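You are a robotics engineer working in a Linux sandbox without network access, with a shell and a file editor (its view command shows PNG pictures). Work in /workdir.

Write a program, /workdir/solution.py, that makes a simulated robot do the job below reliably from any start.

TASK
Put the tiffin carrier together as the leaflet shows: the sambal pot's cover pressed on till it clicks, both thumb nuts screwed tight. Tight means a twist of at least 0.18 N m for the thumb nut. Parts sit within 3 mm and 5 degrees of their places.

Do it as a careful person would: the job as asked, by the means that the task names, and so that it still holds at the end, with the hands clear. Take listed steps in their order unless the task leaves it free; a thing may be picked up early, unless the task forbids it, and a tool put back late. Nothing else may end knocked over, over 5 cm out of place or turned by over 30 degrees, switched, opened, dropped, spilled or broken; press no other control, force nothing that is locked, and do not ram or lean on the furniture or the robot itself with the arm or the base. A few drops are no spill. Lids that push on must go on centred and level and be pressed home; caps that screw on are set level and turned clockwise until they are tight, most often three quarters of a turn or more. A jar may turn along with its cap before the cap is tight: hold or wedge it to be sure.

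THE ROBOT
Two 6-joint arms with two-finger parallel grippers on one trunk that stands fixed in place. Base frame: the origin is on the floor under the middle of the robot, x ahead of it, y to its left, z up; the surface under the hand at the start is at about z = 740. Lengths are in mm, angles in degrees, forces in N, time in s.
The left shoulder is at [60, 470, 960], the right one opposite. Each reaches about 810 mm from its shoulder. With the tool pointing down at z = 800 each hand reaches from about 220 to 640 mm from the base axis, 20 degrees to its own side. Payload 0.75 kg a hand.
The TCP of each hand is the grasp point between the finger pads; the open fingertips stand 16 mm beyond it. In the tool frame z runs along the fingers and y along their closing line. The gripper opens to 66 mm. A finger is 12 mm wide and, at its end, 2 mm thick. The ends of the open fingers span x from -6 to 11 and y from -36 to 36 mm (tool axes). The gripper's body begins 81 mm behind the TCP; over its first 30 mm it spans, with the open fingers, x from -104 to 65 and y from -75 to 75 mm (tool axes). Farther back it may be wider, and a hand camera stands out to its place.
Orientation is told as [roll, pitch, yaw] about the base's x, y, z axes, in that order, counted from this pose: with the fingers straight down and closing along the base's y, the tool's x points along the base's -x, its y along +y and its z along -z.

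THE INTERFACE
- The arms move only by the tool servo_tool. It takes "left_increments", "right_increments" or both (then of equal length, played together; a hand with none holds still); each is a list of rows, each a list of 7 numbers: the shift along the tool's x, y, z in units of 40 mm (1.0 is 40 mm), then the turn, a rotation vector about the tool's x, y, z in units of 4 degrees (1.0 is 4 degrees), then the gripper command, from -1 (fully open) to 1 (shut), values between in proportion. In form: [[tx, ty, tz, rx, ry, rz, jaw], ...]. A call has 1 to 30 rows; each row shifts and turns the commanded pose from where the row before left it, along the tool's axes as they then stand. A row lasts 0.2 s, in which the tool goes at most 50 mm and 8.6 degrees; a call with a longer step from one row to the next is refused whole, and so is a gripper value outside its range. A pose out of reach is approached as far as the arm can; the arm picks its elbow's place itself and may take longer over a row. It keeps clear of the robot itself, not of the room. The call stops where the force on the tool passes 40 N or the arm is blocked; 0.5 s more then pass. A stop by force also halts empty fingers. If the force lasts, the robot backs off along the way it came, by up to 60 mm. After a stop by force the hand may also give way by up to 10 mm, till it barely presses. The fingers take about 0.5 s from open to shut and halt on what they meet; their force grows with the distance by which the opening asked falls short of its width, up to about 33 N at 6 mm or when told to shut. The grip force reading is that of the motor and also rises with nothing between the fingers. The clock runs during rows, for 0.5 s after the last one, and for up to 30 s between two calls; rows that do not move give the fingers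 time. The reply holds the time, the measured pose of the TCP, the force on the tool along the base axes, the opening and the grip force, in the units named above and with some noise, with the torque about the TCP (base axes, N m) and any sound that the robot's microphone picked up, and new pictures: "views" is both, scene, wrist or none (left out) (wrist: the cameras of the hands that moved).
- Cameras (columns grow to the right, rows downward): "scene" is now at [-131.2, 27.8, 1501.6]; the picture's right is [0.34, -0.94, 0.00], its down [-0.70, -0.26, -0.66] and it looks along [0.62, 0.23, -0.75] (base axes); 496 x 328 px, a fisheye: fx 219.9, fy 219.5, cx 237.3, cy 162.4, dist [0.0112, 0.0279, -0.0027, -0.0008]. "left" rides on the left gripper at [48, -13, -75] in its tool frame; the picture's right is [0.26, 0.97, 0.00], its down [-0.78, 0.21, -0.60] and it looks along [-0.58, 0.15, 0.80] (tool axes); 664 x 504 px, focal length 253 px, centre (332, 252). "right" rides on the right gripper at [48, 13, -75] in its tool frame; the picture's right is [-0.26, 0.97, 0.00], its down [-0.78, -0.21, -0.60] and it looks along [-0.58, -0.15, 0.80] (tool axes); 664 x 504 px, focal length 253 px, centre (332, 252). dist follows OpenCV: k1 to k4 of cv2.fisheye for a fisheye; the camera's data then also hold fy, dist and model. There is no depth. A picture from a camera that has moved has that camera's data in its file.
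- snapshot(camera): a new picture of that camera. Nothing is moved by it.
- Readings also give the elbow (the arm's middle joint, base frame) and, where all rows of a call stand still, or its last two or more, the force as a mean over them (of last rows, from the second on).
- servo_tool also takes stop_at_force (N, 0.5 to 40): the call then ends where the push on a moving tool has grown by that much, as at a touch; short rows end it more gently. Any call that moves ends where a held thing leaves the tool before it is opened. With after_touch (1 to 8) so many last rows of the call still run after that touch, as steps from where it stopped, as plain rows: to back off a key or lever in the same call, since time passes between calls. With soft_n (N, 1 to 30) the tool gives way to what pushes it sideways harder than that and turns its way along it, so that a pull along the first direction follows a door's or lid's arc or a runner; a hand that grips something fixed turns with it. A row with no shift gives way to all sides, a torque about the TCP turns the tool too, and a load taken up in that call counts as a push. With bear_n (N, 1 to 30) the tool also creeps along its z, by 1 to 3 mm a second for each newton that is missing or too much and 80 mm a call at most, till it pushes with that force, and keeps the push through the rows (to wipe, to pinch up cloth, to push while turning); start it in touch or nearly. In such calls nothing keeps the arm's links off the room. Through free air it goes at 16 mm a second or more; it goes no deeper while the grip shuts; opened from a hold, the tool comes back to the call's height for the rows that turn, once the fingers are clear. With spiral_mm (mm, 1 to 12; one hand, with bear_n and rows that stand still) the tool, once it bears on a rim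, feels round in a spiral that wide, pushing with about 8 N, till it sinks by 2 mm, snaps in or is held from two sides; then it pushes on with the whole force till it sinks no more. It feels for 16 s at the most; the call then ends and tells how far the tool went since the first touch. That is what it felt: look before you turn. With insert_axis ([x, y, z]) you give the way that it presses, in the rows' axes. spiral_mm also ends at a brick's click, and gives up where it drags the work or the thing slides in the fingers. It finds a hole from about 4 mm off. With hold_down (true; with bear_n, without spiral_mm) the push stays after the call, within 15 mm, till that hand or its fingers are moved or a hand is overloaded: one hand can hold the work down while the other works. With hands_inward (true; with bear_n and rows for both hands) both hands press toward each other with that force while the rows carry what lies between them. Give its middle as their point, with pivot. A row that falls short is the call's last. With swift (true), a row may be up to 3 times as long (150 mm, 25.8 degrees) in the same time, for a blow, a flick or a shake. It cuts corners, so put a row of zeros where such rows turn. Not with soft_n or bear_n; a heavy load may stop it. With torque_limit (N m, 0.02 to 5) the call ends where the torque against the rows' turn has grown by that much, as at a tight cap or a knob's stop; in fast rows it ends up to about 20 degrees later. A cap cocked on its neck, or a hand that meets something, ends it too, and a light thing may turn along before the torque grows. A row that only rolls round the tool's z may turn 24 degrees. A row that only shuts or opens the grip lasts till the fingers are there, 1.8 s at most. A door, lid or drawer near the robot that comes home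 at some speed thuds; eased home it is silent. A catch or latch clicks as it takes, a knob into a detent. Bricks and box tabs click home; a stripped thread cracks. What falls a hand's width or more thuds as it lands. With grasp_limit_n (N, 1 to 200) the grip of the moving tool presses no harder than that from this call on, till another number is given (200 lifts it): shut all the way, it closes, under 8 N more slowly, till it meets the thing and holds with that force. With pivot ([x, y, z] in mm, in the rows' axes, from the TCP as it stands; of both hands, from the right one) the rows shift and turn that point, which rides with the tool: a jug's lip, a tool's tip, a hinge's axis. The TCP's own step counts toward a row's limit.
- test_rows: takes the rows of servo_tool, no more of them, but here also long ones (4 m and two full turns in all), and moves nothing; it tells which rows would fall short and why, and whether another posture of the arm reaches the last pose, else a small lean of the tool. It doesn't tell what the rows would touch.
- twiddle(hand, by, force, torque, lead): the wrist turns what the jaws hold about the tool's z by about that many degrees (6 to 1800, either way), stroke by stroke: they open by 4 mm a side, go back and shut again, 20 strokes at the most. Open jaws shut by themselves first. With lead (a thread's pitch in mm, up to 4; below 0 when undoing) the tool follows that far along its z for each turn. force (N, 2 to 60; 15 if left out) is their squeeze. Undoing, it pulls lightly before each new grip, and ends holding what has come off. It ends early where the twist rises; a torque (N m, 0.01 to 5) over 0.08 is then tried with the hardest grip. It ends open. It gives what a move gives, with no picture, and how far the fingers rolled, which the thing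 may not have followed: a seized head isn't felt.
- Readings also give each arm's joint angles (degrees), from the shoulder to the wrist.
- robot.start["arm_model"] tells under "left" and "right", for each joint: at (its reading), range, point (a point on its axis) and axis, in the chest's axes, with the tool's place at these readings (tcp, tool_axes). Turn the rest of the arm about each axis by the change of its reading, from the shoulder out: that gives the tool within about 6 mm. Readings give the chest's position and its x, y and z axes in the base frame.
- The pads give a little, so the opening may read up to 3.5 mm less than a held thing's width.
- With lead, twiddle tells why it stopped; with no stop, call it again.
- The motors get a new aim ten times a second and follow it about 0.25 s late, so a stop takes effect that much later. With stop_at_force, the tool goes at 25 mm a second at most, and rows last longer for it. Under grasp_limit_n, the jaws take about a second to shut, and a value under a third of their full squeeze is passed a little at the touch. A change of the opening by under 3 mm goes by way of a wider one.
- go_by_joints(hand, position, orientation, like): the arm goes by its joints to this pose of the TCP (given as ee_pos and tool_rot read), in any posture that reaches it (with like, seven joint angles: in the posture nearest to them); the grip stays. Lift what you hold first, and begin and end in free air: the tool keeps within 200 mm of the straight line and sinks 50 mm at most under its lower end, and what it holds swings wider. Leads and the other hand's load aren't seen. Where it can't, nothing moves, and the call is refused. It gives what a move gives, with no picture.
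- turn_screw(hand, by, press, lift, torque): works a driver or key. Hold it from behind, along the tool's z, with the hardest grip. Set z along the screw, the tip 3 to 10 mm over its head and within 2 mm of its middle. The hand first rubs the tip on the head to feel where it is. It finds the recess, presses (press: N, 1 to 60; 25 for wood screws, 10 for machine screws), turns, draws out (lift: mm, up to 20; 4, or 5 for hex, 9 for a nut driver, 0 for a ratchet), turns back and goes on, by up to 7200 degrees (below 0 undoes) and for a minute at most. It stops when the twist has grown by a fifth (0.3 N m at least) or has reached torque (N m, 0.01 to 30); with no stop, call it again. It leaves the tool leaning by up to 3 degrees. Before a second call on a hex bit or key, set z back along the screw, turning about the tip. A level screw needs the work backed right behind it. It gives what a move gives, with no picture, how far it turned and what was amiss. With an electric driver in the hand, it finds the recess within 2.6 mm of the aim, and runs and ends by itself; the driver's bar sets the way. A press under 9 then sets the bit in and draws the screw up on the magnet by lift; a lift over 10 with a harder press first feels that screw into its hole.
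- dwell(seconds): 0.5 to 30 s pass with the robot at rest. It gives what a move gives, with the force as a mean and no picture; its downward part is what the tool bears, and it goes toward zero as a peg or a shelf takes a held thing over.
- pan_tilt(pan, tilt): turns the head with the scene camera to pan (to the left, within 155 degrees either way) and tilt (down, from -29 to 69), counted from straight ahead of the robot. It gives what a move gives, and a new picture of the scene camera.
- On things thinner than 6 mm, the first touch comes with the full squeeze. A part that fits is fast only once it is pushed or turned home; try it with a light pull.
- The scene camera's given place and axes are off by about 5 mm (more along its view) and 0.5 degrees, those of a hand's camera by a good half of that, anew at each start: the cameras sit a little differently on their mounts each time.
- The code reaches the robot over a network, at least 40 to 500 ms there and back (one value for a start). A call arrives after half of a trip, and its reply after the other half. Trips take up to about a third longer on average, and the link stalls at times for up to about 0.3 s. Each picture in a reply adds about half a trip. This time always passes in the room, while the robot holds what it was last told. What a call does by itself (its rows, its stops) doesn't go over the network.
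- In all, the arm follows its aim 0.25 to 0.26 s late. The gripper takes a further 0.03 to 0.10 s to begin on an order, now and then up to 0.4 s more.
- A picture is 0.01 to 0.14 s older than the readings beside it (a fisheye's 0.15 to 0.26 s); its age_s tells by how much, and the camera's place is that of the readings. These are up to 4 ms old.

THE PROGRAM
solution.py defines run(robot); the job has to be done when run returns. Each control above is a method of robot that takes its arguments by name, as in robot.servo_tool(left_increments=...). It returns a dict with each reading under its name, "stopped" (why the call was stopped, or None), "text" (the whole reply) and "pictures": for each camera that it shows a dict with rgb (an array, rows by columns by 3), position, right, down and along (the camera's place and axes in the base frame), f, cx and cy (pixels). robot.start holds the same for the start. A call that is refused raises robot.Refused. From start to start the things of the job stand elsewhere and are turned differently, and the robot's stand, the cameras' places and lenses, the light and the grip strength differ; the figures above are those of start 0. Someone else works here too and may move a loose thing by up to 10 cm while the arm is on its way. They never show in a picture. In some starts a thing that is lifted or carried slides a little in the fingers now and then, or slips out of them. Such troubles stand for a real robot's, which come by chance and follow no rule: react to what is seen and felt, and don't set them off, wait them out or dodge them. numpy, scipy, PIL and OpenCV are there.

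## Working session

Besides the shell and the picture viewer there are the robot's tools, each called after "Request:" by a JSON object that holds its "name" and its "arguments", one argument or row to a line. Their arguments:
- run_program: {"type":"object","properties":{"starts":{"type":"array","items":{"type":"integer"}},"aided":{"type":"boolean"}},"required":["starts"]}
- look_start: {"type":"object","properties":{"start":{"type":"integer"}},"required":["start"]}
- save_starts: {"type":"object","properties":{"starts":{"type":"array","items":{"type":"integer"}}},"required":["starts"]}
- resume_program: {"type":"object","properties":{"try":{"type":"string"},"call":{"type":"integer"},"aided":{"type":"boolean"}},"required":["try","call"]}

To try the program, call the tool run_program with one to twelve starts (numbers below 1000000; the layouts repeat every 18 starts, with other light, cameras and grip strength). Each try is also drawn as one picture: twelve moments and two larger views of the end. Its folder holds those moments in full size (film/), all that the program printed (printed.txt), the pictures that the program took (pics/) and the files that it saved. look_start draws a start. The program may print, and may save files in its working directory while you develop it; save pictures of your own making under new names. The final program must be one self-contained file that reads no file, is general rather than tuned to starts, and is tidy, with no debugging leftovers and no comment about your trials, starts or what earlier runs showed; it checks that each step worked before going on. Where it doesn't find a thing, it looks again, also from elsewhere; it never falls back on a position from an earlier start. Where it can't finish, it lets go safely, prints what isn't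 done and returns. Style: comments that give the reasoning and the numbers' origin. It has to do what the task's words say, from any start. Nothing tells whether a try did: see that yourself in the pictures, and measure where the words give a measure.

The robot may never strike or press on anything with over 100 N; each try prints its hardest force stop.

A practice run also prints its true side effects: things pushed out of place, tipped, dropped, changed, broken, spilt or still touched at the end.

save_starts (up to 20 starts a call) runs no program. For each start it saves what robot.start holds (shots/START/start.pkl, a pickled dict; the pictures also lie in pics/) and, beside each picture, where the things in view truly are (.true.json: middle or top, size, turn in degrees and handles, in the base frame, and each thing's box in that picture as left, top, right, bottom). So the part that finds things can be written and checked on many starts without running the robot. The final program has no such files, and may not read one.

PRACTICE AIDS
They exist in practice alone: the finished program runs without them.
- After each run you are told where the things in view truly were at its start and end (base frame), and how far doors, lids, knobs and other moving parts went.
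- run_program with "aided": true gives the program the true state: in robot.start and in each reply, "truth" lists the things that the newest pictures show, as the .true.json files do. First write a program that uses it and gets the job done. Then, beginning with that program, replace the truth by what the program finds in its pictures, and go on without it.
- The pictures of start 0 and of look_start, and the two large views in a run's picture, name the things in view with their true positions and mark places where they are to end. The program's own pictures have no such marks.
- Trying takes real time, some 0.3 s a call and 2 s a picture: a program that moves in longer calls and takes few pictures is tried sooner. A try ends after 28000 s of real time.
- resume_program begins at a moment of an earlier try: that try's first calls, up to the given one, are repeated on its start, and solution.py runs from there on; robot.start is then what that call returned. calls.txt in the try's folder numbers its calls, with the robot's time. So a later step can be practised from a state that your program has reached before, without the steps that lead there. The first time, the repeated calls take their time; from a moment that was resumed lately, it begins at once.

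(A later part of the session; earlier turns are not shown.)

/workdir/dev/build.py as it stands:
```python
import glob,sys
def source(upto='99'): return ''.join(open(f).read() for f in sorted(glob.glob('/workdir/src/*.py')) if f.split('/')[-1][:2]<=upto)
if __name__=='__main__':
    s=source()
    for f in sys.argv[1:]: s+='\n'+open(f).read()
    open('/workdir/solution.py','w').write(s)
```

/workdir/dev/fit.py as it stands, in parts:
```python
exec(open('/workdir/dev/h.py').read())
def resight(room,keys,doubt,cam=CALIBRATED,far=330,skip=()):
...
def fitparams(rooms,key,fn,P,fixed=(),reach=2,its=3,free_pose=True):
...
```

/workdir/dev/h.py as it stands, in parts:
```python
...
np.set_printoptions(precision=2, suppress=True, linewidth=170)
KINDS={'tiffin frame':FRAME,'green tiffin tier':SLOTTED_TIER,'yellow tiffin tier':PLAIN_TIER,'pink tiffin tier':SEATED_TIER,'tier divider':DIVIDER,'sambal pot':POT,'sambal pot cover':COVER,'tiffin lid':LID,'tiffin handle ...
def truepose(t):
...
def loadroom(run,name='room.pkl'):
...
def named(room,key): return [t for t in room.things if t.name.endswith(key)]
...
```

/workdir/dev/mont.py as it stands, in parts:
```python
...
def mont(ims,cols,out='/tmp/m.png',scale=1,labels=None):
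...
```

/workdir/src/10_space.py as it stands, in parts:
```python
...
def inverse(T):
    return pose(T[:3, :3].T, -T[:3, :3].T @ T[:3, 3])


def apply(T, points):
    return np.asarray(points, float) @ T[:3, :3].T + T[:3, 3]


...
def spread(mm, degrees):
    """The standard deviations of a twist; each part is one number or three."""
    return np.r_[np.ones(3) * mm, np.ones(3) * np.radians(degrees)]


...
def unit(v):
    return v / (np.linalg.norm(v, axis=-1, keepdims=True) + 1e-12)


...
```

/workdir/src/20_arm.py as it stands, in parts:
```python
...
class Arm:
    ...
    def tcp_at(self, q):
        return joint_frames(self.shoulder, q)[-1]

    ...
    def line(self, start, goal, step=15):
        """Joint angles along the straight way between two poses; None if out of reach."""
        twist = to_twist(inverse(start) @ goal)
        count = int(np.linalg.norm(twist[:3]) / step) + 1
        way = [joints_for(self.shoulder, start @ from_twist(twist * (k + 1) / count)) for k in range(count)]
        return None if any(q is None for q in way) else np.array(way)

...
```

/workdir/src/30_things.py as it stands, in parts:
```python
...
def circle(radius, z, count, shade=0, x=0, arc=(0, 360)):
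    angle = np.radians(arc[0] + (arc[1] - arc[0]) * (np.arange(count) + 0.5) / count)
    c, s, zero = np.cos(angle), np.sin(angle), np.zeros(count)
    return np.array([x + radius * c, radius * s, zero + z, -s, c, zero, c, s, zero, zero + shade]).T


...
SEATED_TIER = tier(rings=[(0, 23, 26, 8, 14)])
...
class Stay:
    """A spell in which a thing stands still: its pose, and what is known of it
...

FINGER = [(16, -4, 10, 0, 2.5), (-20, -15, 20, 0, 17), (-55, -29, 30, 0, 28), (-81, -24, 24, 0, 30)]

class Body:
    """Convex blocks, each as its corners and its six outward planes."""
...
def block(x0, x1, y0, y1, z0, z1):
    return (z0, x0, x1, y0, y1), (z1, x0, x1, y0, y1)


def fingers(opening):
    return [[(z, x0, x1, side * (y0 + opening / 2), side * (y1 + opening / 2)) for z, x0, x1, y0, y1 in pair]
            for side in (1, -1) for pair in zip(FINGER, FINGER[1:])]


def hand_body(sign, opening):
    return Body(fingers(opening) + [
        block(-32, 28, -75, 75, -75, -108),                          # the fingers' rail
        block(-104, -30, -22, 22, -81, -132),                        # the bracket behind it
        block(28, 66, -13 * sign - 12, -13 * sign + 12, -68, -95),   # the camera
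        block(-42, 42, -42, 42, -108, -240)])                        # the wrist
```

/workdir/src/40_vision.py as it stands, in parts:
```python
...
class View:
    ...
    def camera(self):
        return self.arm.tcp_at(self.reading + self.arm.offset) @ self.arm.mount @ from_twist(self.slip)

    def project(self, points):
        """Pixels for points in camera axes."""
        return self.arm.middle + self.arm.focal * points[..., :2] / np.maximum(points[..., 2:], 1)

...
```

View /tmp/m.png

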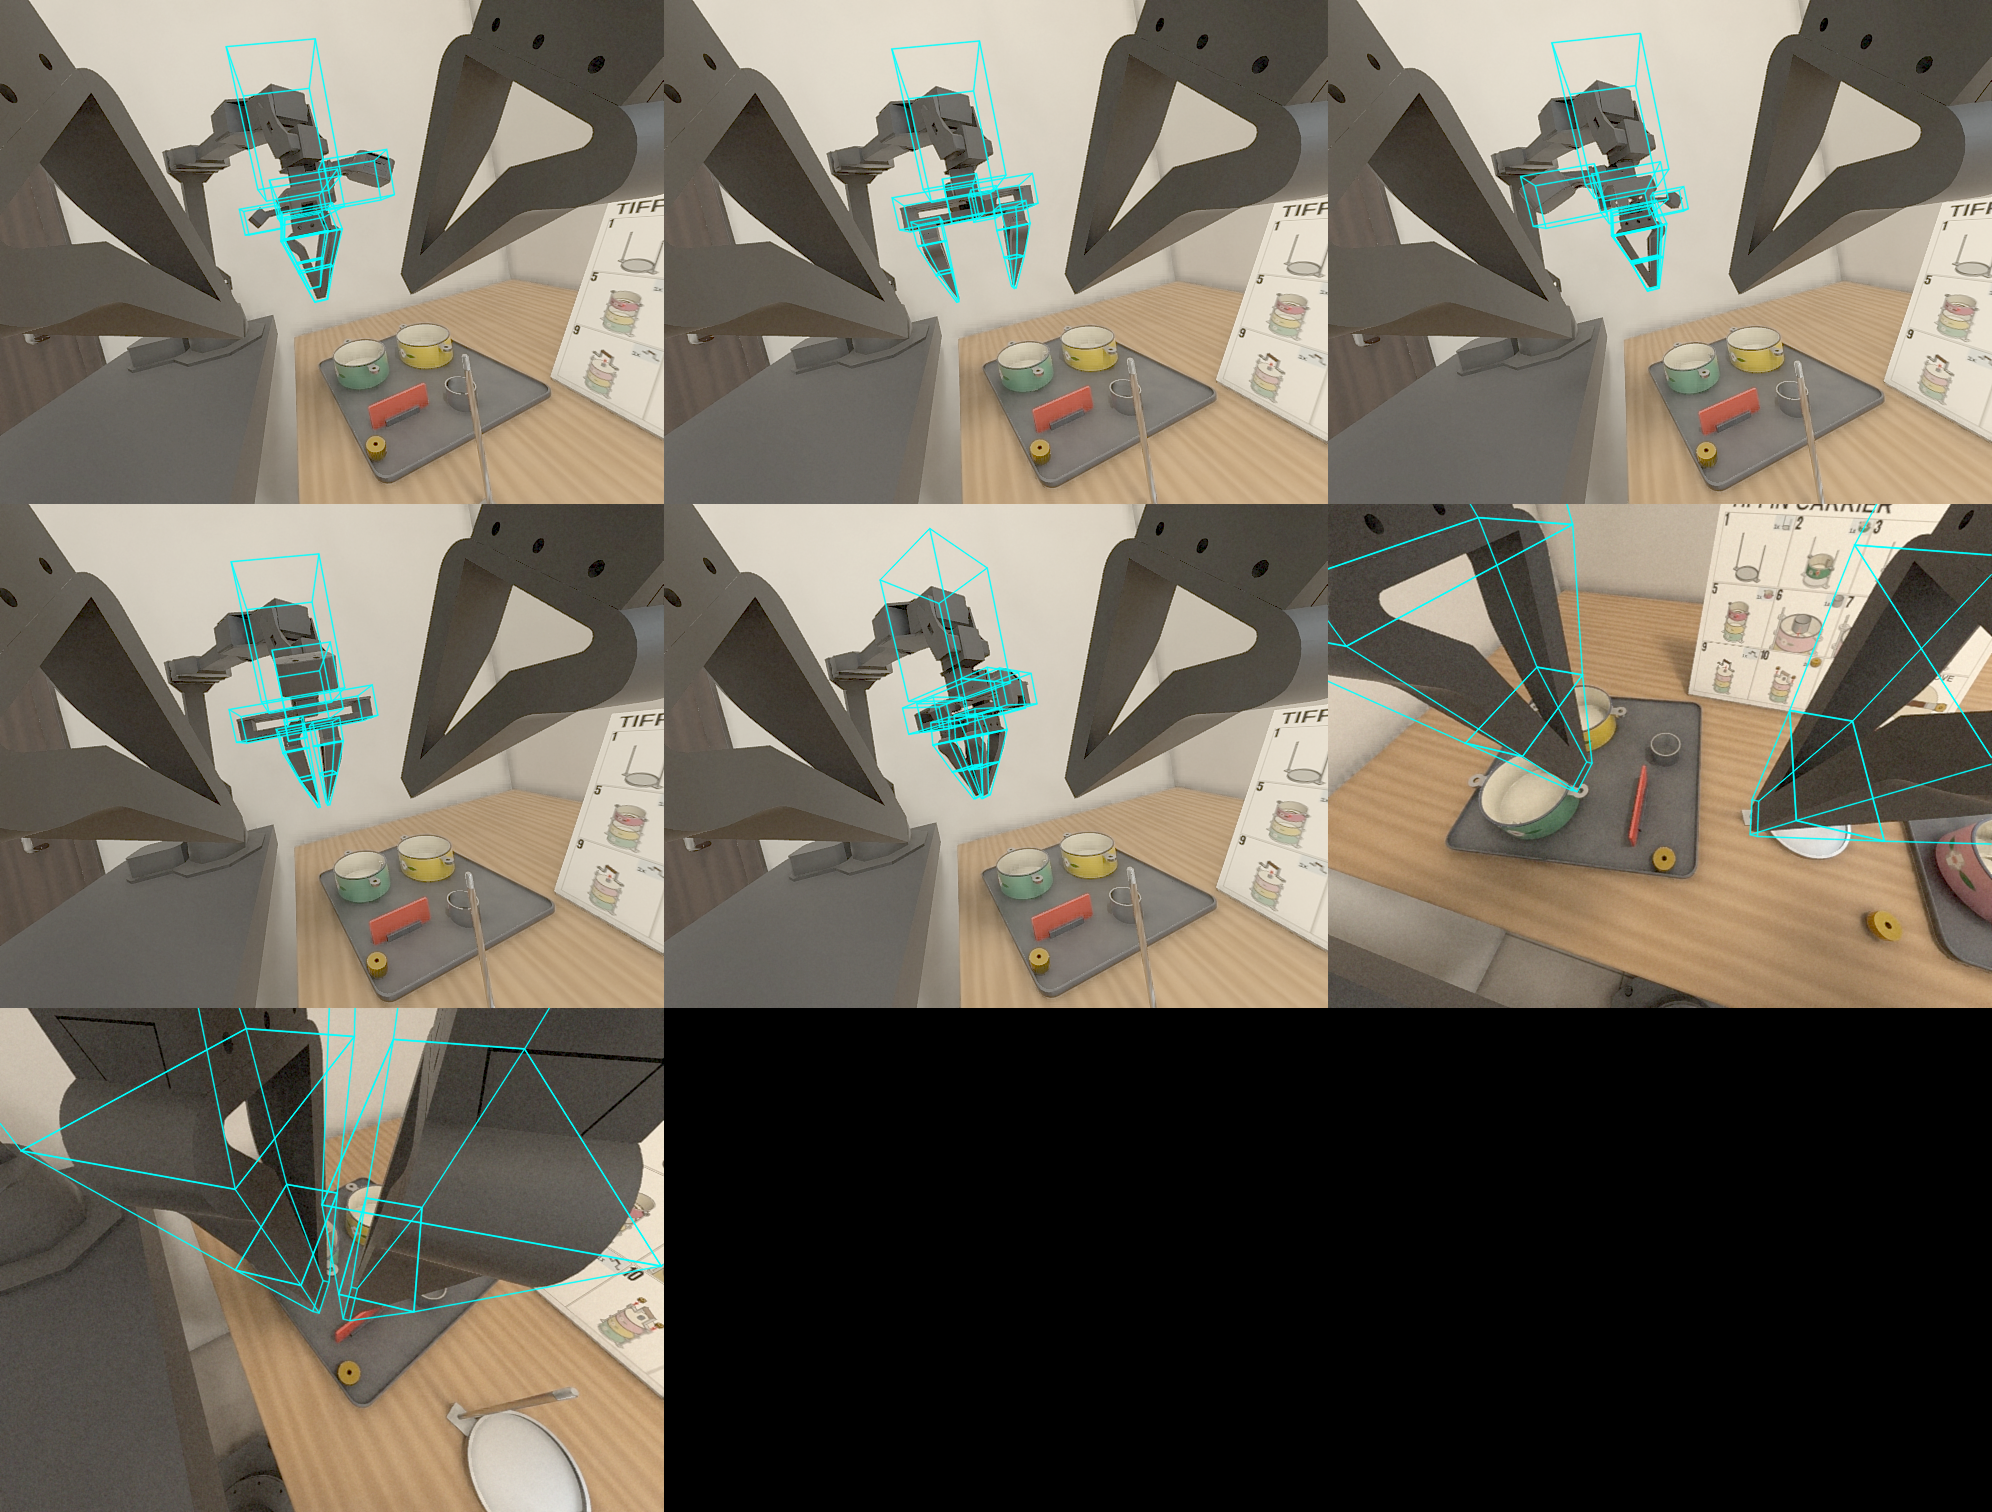

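```bash
cd /workdir; cat > /tmp/a.py <<'E'
exec(open('/workdir/dev/h.py').read())
room=loadroom('008_start4'); c=pickle.load(open('/tmp/cal8.pkl','rb'))[0]; ims=[]
for a,(o,m) in zip(room.arms,c['cal']): a.offset,a.mount=o,m
H=[p for p in room.pictures if p.tag=='hand']
def rect(p,T,ax,off,S=3):
    u,z=np.meshgrid(np.arange(-110,110,1/S),np.arange(-170,30,1/S)); P=np.zeros(u.shape+(3,)); P[...,ax]=u; P[...,1-ax]=off; P[...,2]=z
    im=cv2.remap((255*(p.rgb/255.)**.5).astype(np.uint8),p.project(apply(inverse(p.camera)@T,P)).astype(np.float32),None,cv2.INTER_CUBIC)
    for k in range(-100,101,20): cv2.line(im,((k+110)*S,0),((k+110)*S,999),(0,200,255) if k else (255,0,0),1); cv2.putText(im,str(k),((k+110)*S+2,12),0,.4,(255,0,0))
    for k in range(-160,30,20): cv2.line(im,(0,(k+170)*S),(999,(k+170)*S),(0,200,255) if k else (255,0,0),1); cv2.putText(im,str(k),(2,(k+170)*S-2),0,.4,(255,0,0))
    return im
for i,ax,off in[(1,1,3),(3,1,3),(2,0,0)]:
    p=H[i]; a,q,b=p.screens[0]; T=a.tcp_at(q+a.offset); print(apply(inverse(T),p.camera[:3,3])); ims.append(rect(p,T,ax,off))
mont(ims,3)
def plane(p,a,b):
    r=[p.camera[:3,:3]@np.r_[(np.array([663-x,503-y])-p.arm.middle)/p.arm.focal,1] for x,y in(a,b)]; n=unit(np.cross(*r)); return n,n@p.camera[:3,3]
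own=[p for p in room.pictures if p.tag=='own']
n1,d1=plane(H[0],(272,320),(243,500)); n2,d2=plane(own[0],(0,425),(130,500))
print(np.linalg.solve(np.array([n1,n2,[0,1,0]]),[d1,d2,200]),unit(np.cross(n1,n2)))
E
python3 /tmp/a.py
```

```text
[298.93  21.65 -52.52]
[-296.62  -22.57  -60.22]
[-19.89 297.34 -48.38]
[168.42 200.   793.24] [-0.3  -0.54 -0.79]
```

View /tmp/m.png

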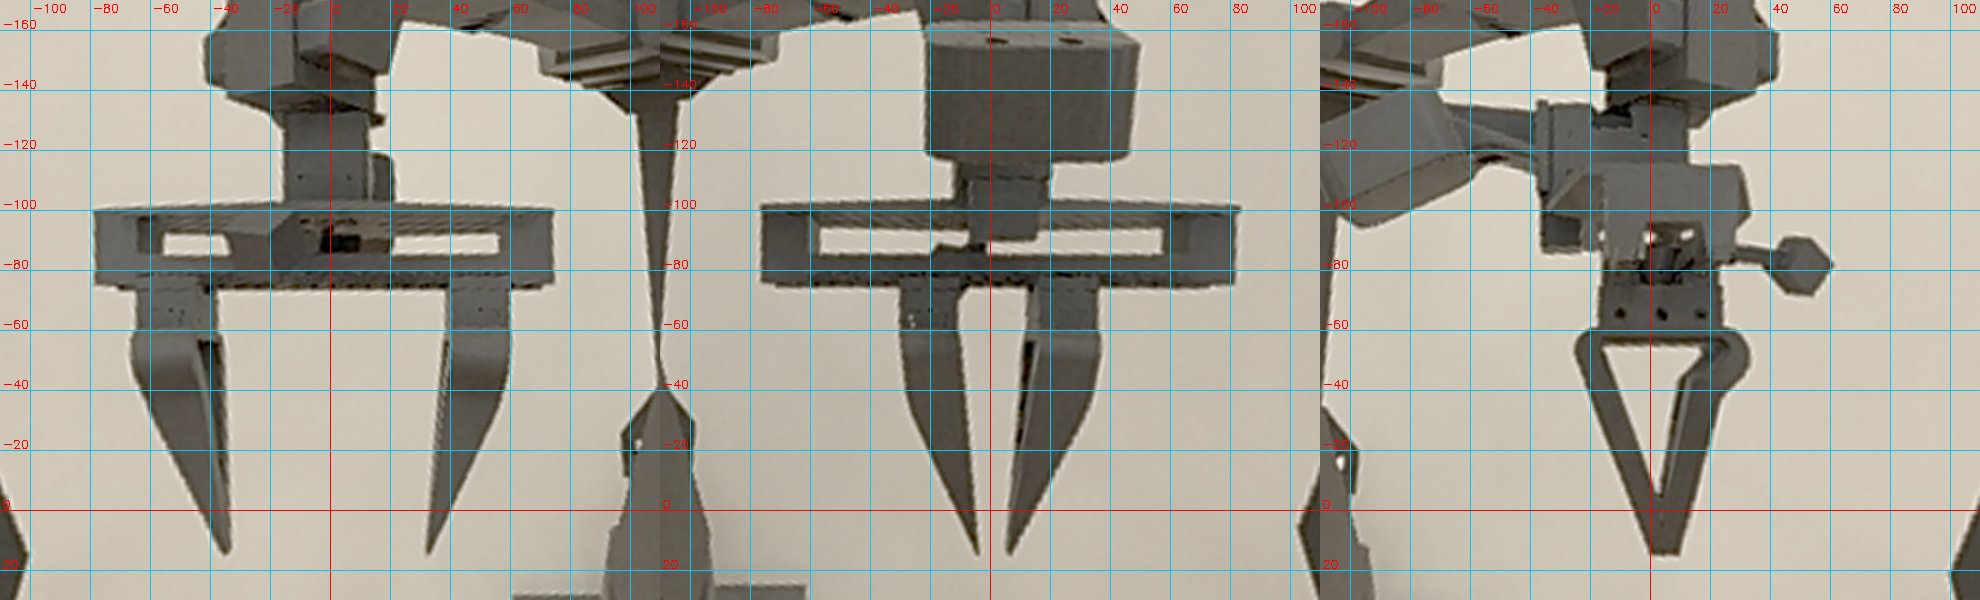

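```bash
cd /workdir; python3 - <<'E'
s=open('/workdir/src/30_things.py').read()
s=s.replace("FINGER = [(16, -4, 10, 0, 2.5), (-20, -15, 20, 0, 17), (-55, -29, 30, 0, 28), (-81, -24, 24, 0, 30)]","FINGER = [(16, -2, 10, 0, 2.5), (-35, -20, 24, 0, 24), (-48, -26, 33, 0, 27), (-76, -24, 30, 0, 27)]")
a=s.index('def hand_body')
s=s[:a]+'''def hand_body(sign, opening):
    return Body(fingers(opening) + [
        block(-20, 26, -75, 75, -75, -103),                          # the fingers' rail
        block(-105, 34, -24, 24, -85, -140),                         # the motor and its bracket
        block(28, 64, -13 * sign - 12, -13 * sign + 12, -70, -95),   # the camera
        block(-42, 42, -42, 42, -130, -240)])                        # the wrist
'''
open('/workdir/src/30_things.py','w').write(s)
E
cat > /tmp/a.py <<'E'
exec(open('/workdir/dev/h.py').read())
room=loadroom('008_start4'); ims=[]
P=[p for p in room.pictures if p.tag in('own','hand')]
for p in [P[0],P[3],P[7],room.pictures[2]]:
    im=(255*(p.rgb/255.)**.5).astype(np.uint8)
    for z,col in((700,(255,0,0)),(760,(0,255,0)),(820,(0,255,255))):
        for x in (150,180):
            L=apply(inverse(p.camera),np.c_[np.full(40,x),np.linspace(-500,500,40),np.full(40,z)]); L=L[L[:,2]>20]
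            cv2.polylines(im,[np.round(p.project(L)).astype(np.int32)],False,col,1+(x==180),cv2.LINE_AA)
    ims.append(im[::-1,::-1])
mont(ims,4,scale=.75)
E
python3 /tmp/a.py
```

```text
(no output)
```

View /tmp/m.png

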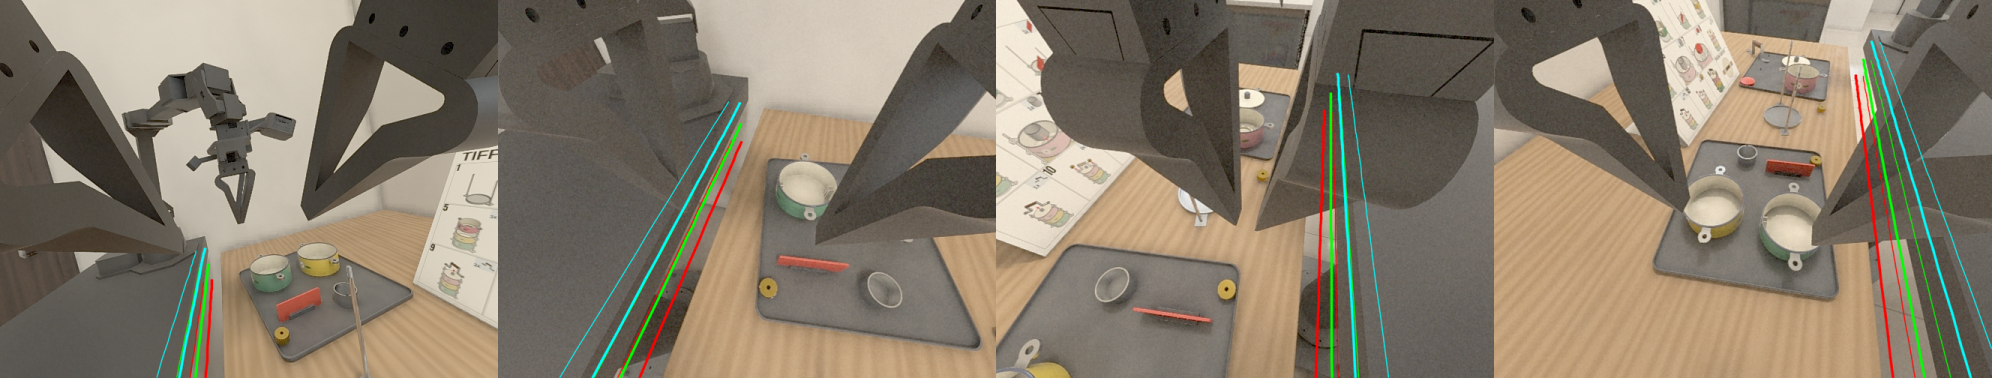

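```bash
cd /workdir; cat > /tmp/a.py <<'E'
exec(open('/workdir/dev/fit.py').read())
rooms=[loadroom('008_start4'),loadroom('008_start9')]
for room,c in zip(rooms,pickle.load(open('/tmp/cal8.pkl','rb'))):
    for a,(o,m) in zip(room.arms,c['cal']): a.offset,a.mount=o,m
    for p,s in zip(room.pictures,c['slips']): p.slip=s
    for t,T in zip(room.things,c['poses']): t.stay=Stay(T,spread((2,2,.2),(.3,.3,2)))
    resight(room,[],spread(.5,.5))
SEATED_TIER.rings=SEATED_TIER.rings[:-1]
def seat(eye,ri,ro,h,x): return [circle(ri,h,40,0,x),circle(ro,h,40,0,x)]
for h in (12,15): fitparams(rooms,'pink tiffin tier',seat,dict(ri=23,ro=26,h=h,x=0),its=4,free_pose=False,reach=3)
ims=[]
for room in rooms:
  th=named(room,'green tiffin tier')[0]
  for p in room.pictures:
    if p.tag=='green tiffin tier':
        eye=apply(inverse(th.pose),p.camera[:3,3]); s=-np.sign(eye[1]); S=5
        x,z=np.meshgrid(np.arange(-25,25,1/S),np.arange(55,0,-1/S)); P=np.dstack([x,0*x+s*43,z])
        im=cv2.remap((255*(p.rgb/255.)**.9).astype(np.uint8),p.project(apply(inverse(p.camera)@th.pose,P)).astype(np.float32),None,cv2.INTER_CUBIC)
        for k in(-10,0,10): cv2.line(im,((k+25)*S,0),((k+25)*S,999),(0,200,255),1)
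        for k in range(10,55,10): cv2.line(im,(0,(55-k)*S),(999,(55-k)*S),(0,200,255),1); cv2.putText(im,str(k),(2,(55-k)*S-2),0,.4,(255,0,0))
        ims.append(im); print(eye)
mont(ims,5)
E
python3 /tmp/a.py
```

```text
pink tiffin tier 10 inl 0.94 ri=22.56±0.03 ro=26.18±0.03 h=12.13±0.20 x=0.01±0.07
pink tiffin tier 10 inl 0.94 ri=22.56±0.03 ro=26.18±0.03 h=12.13±0.20 x=0.01±0.07
[  6.86 -39.3  166.4 ]
[-67.87 -43.21 154.28]
[ -9.13  42.51 168.06]
[-42.12  -7.21 166.77]
[ 40.64  10.4  172.18]
[ 16.88 -36.88 169.64]
[-55.59 -61.07 153.52]
[-16.19  39.04 167.23]
[-37.92 -14.34 167.61]
[-16.53 -36.29 172.53]
```

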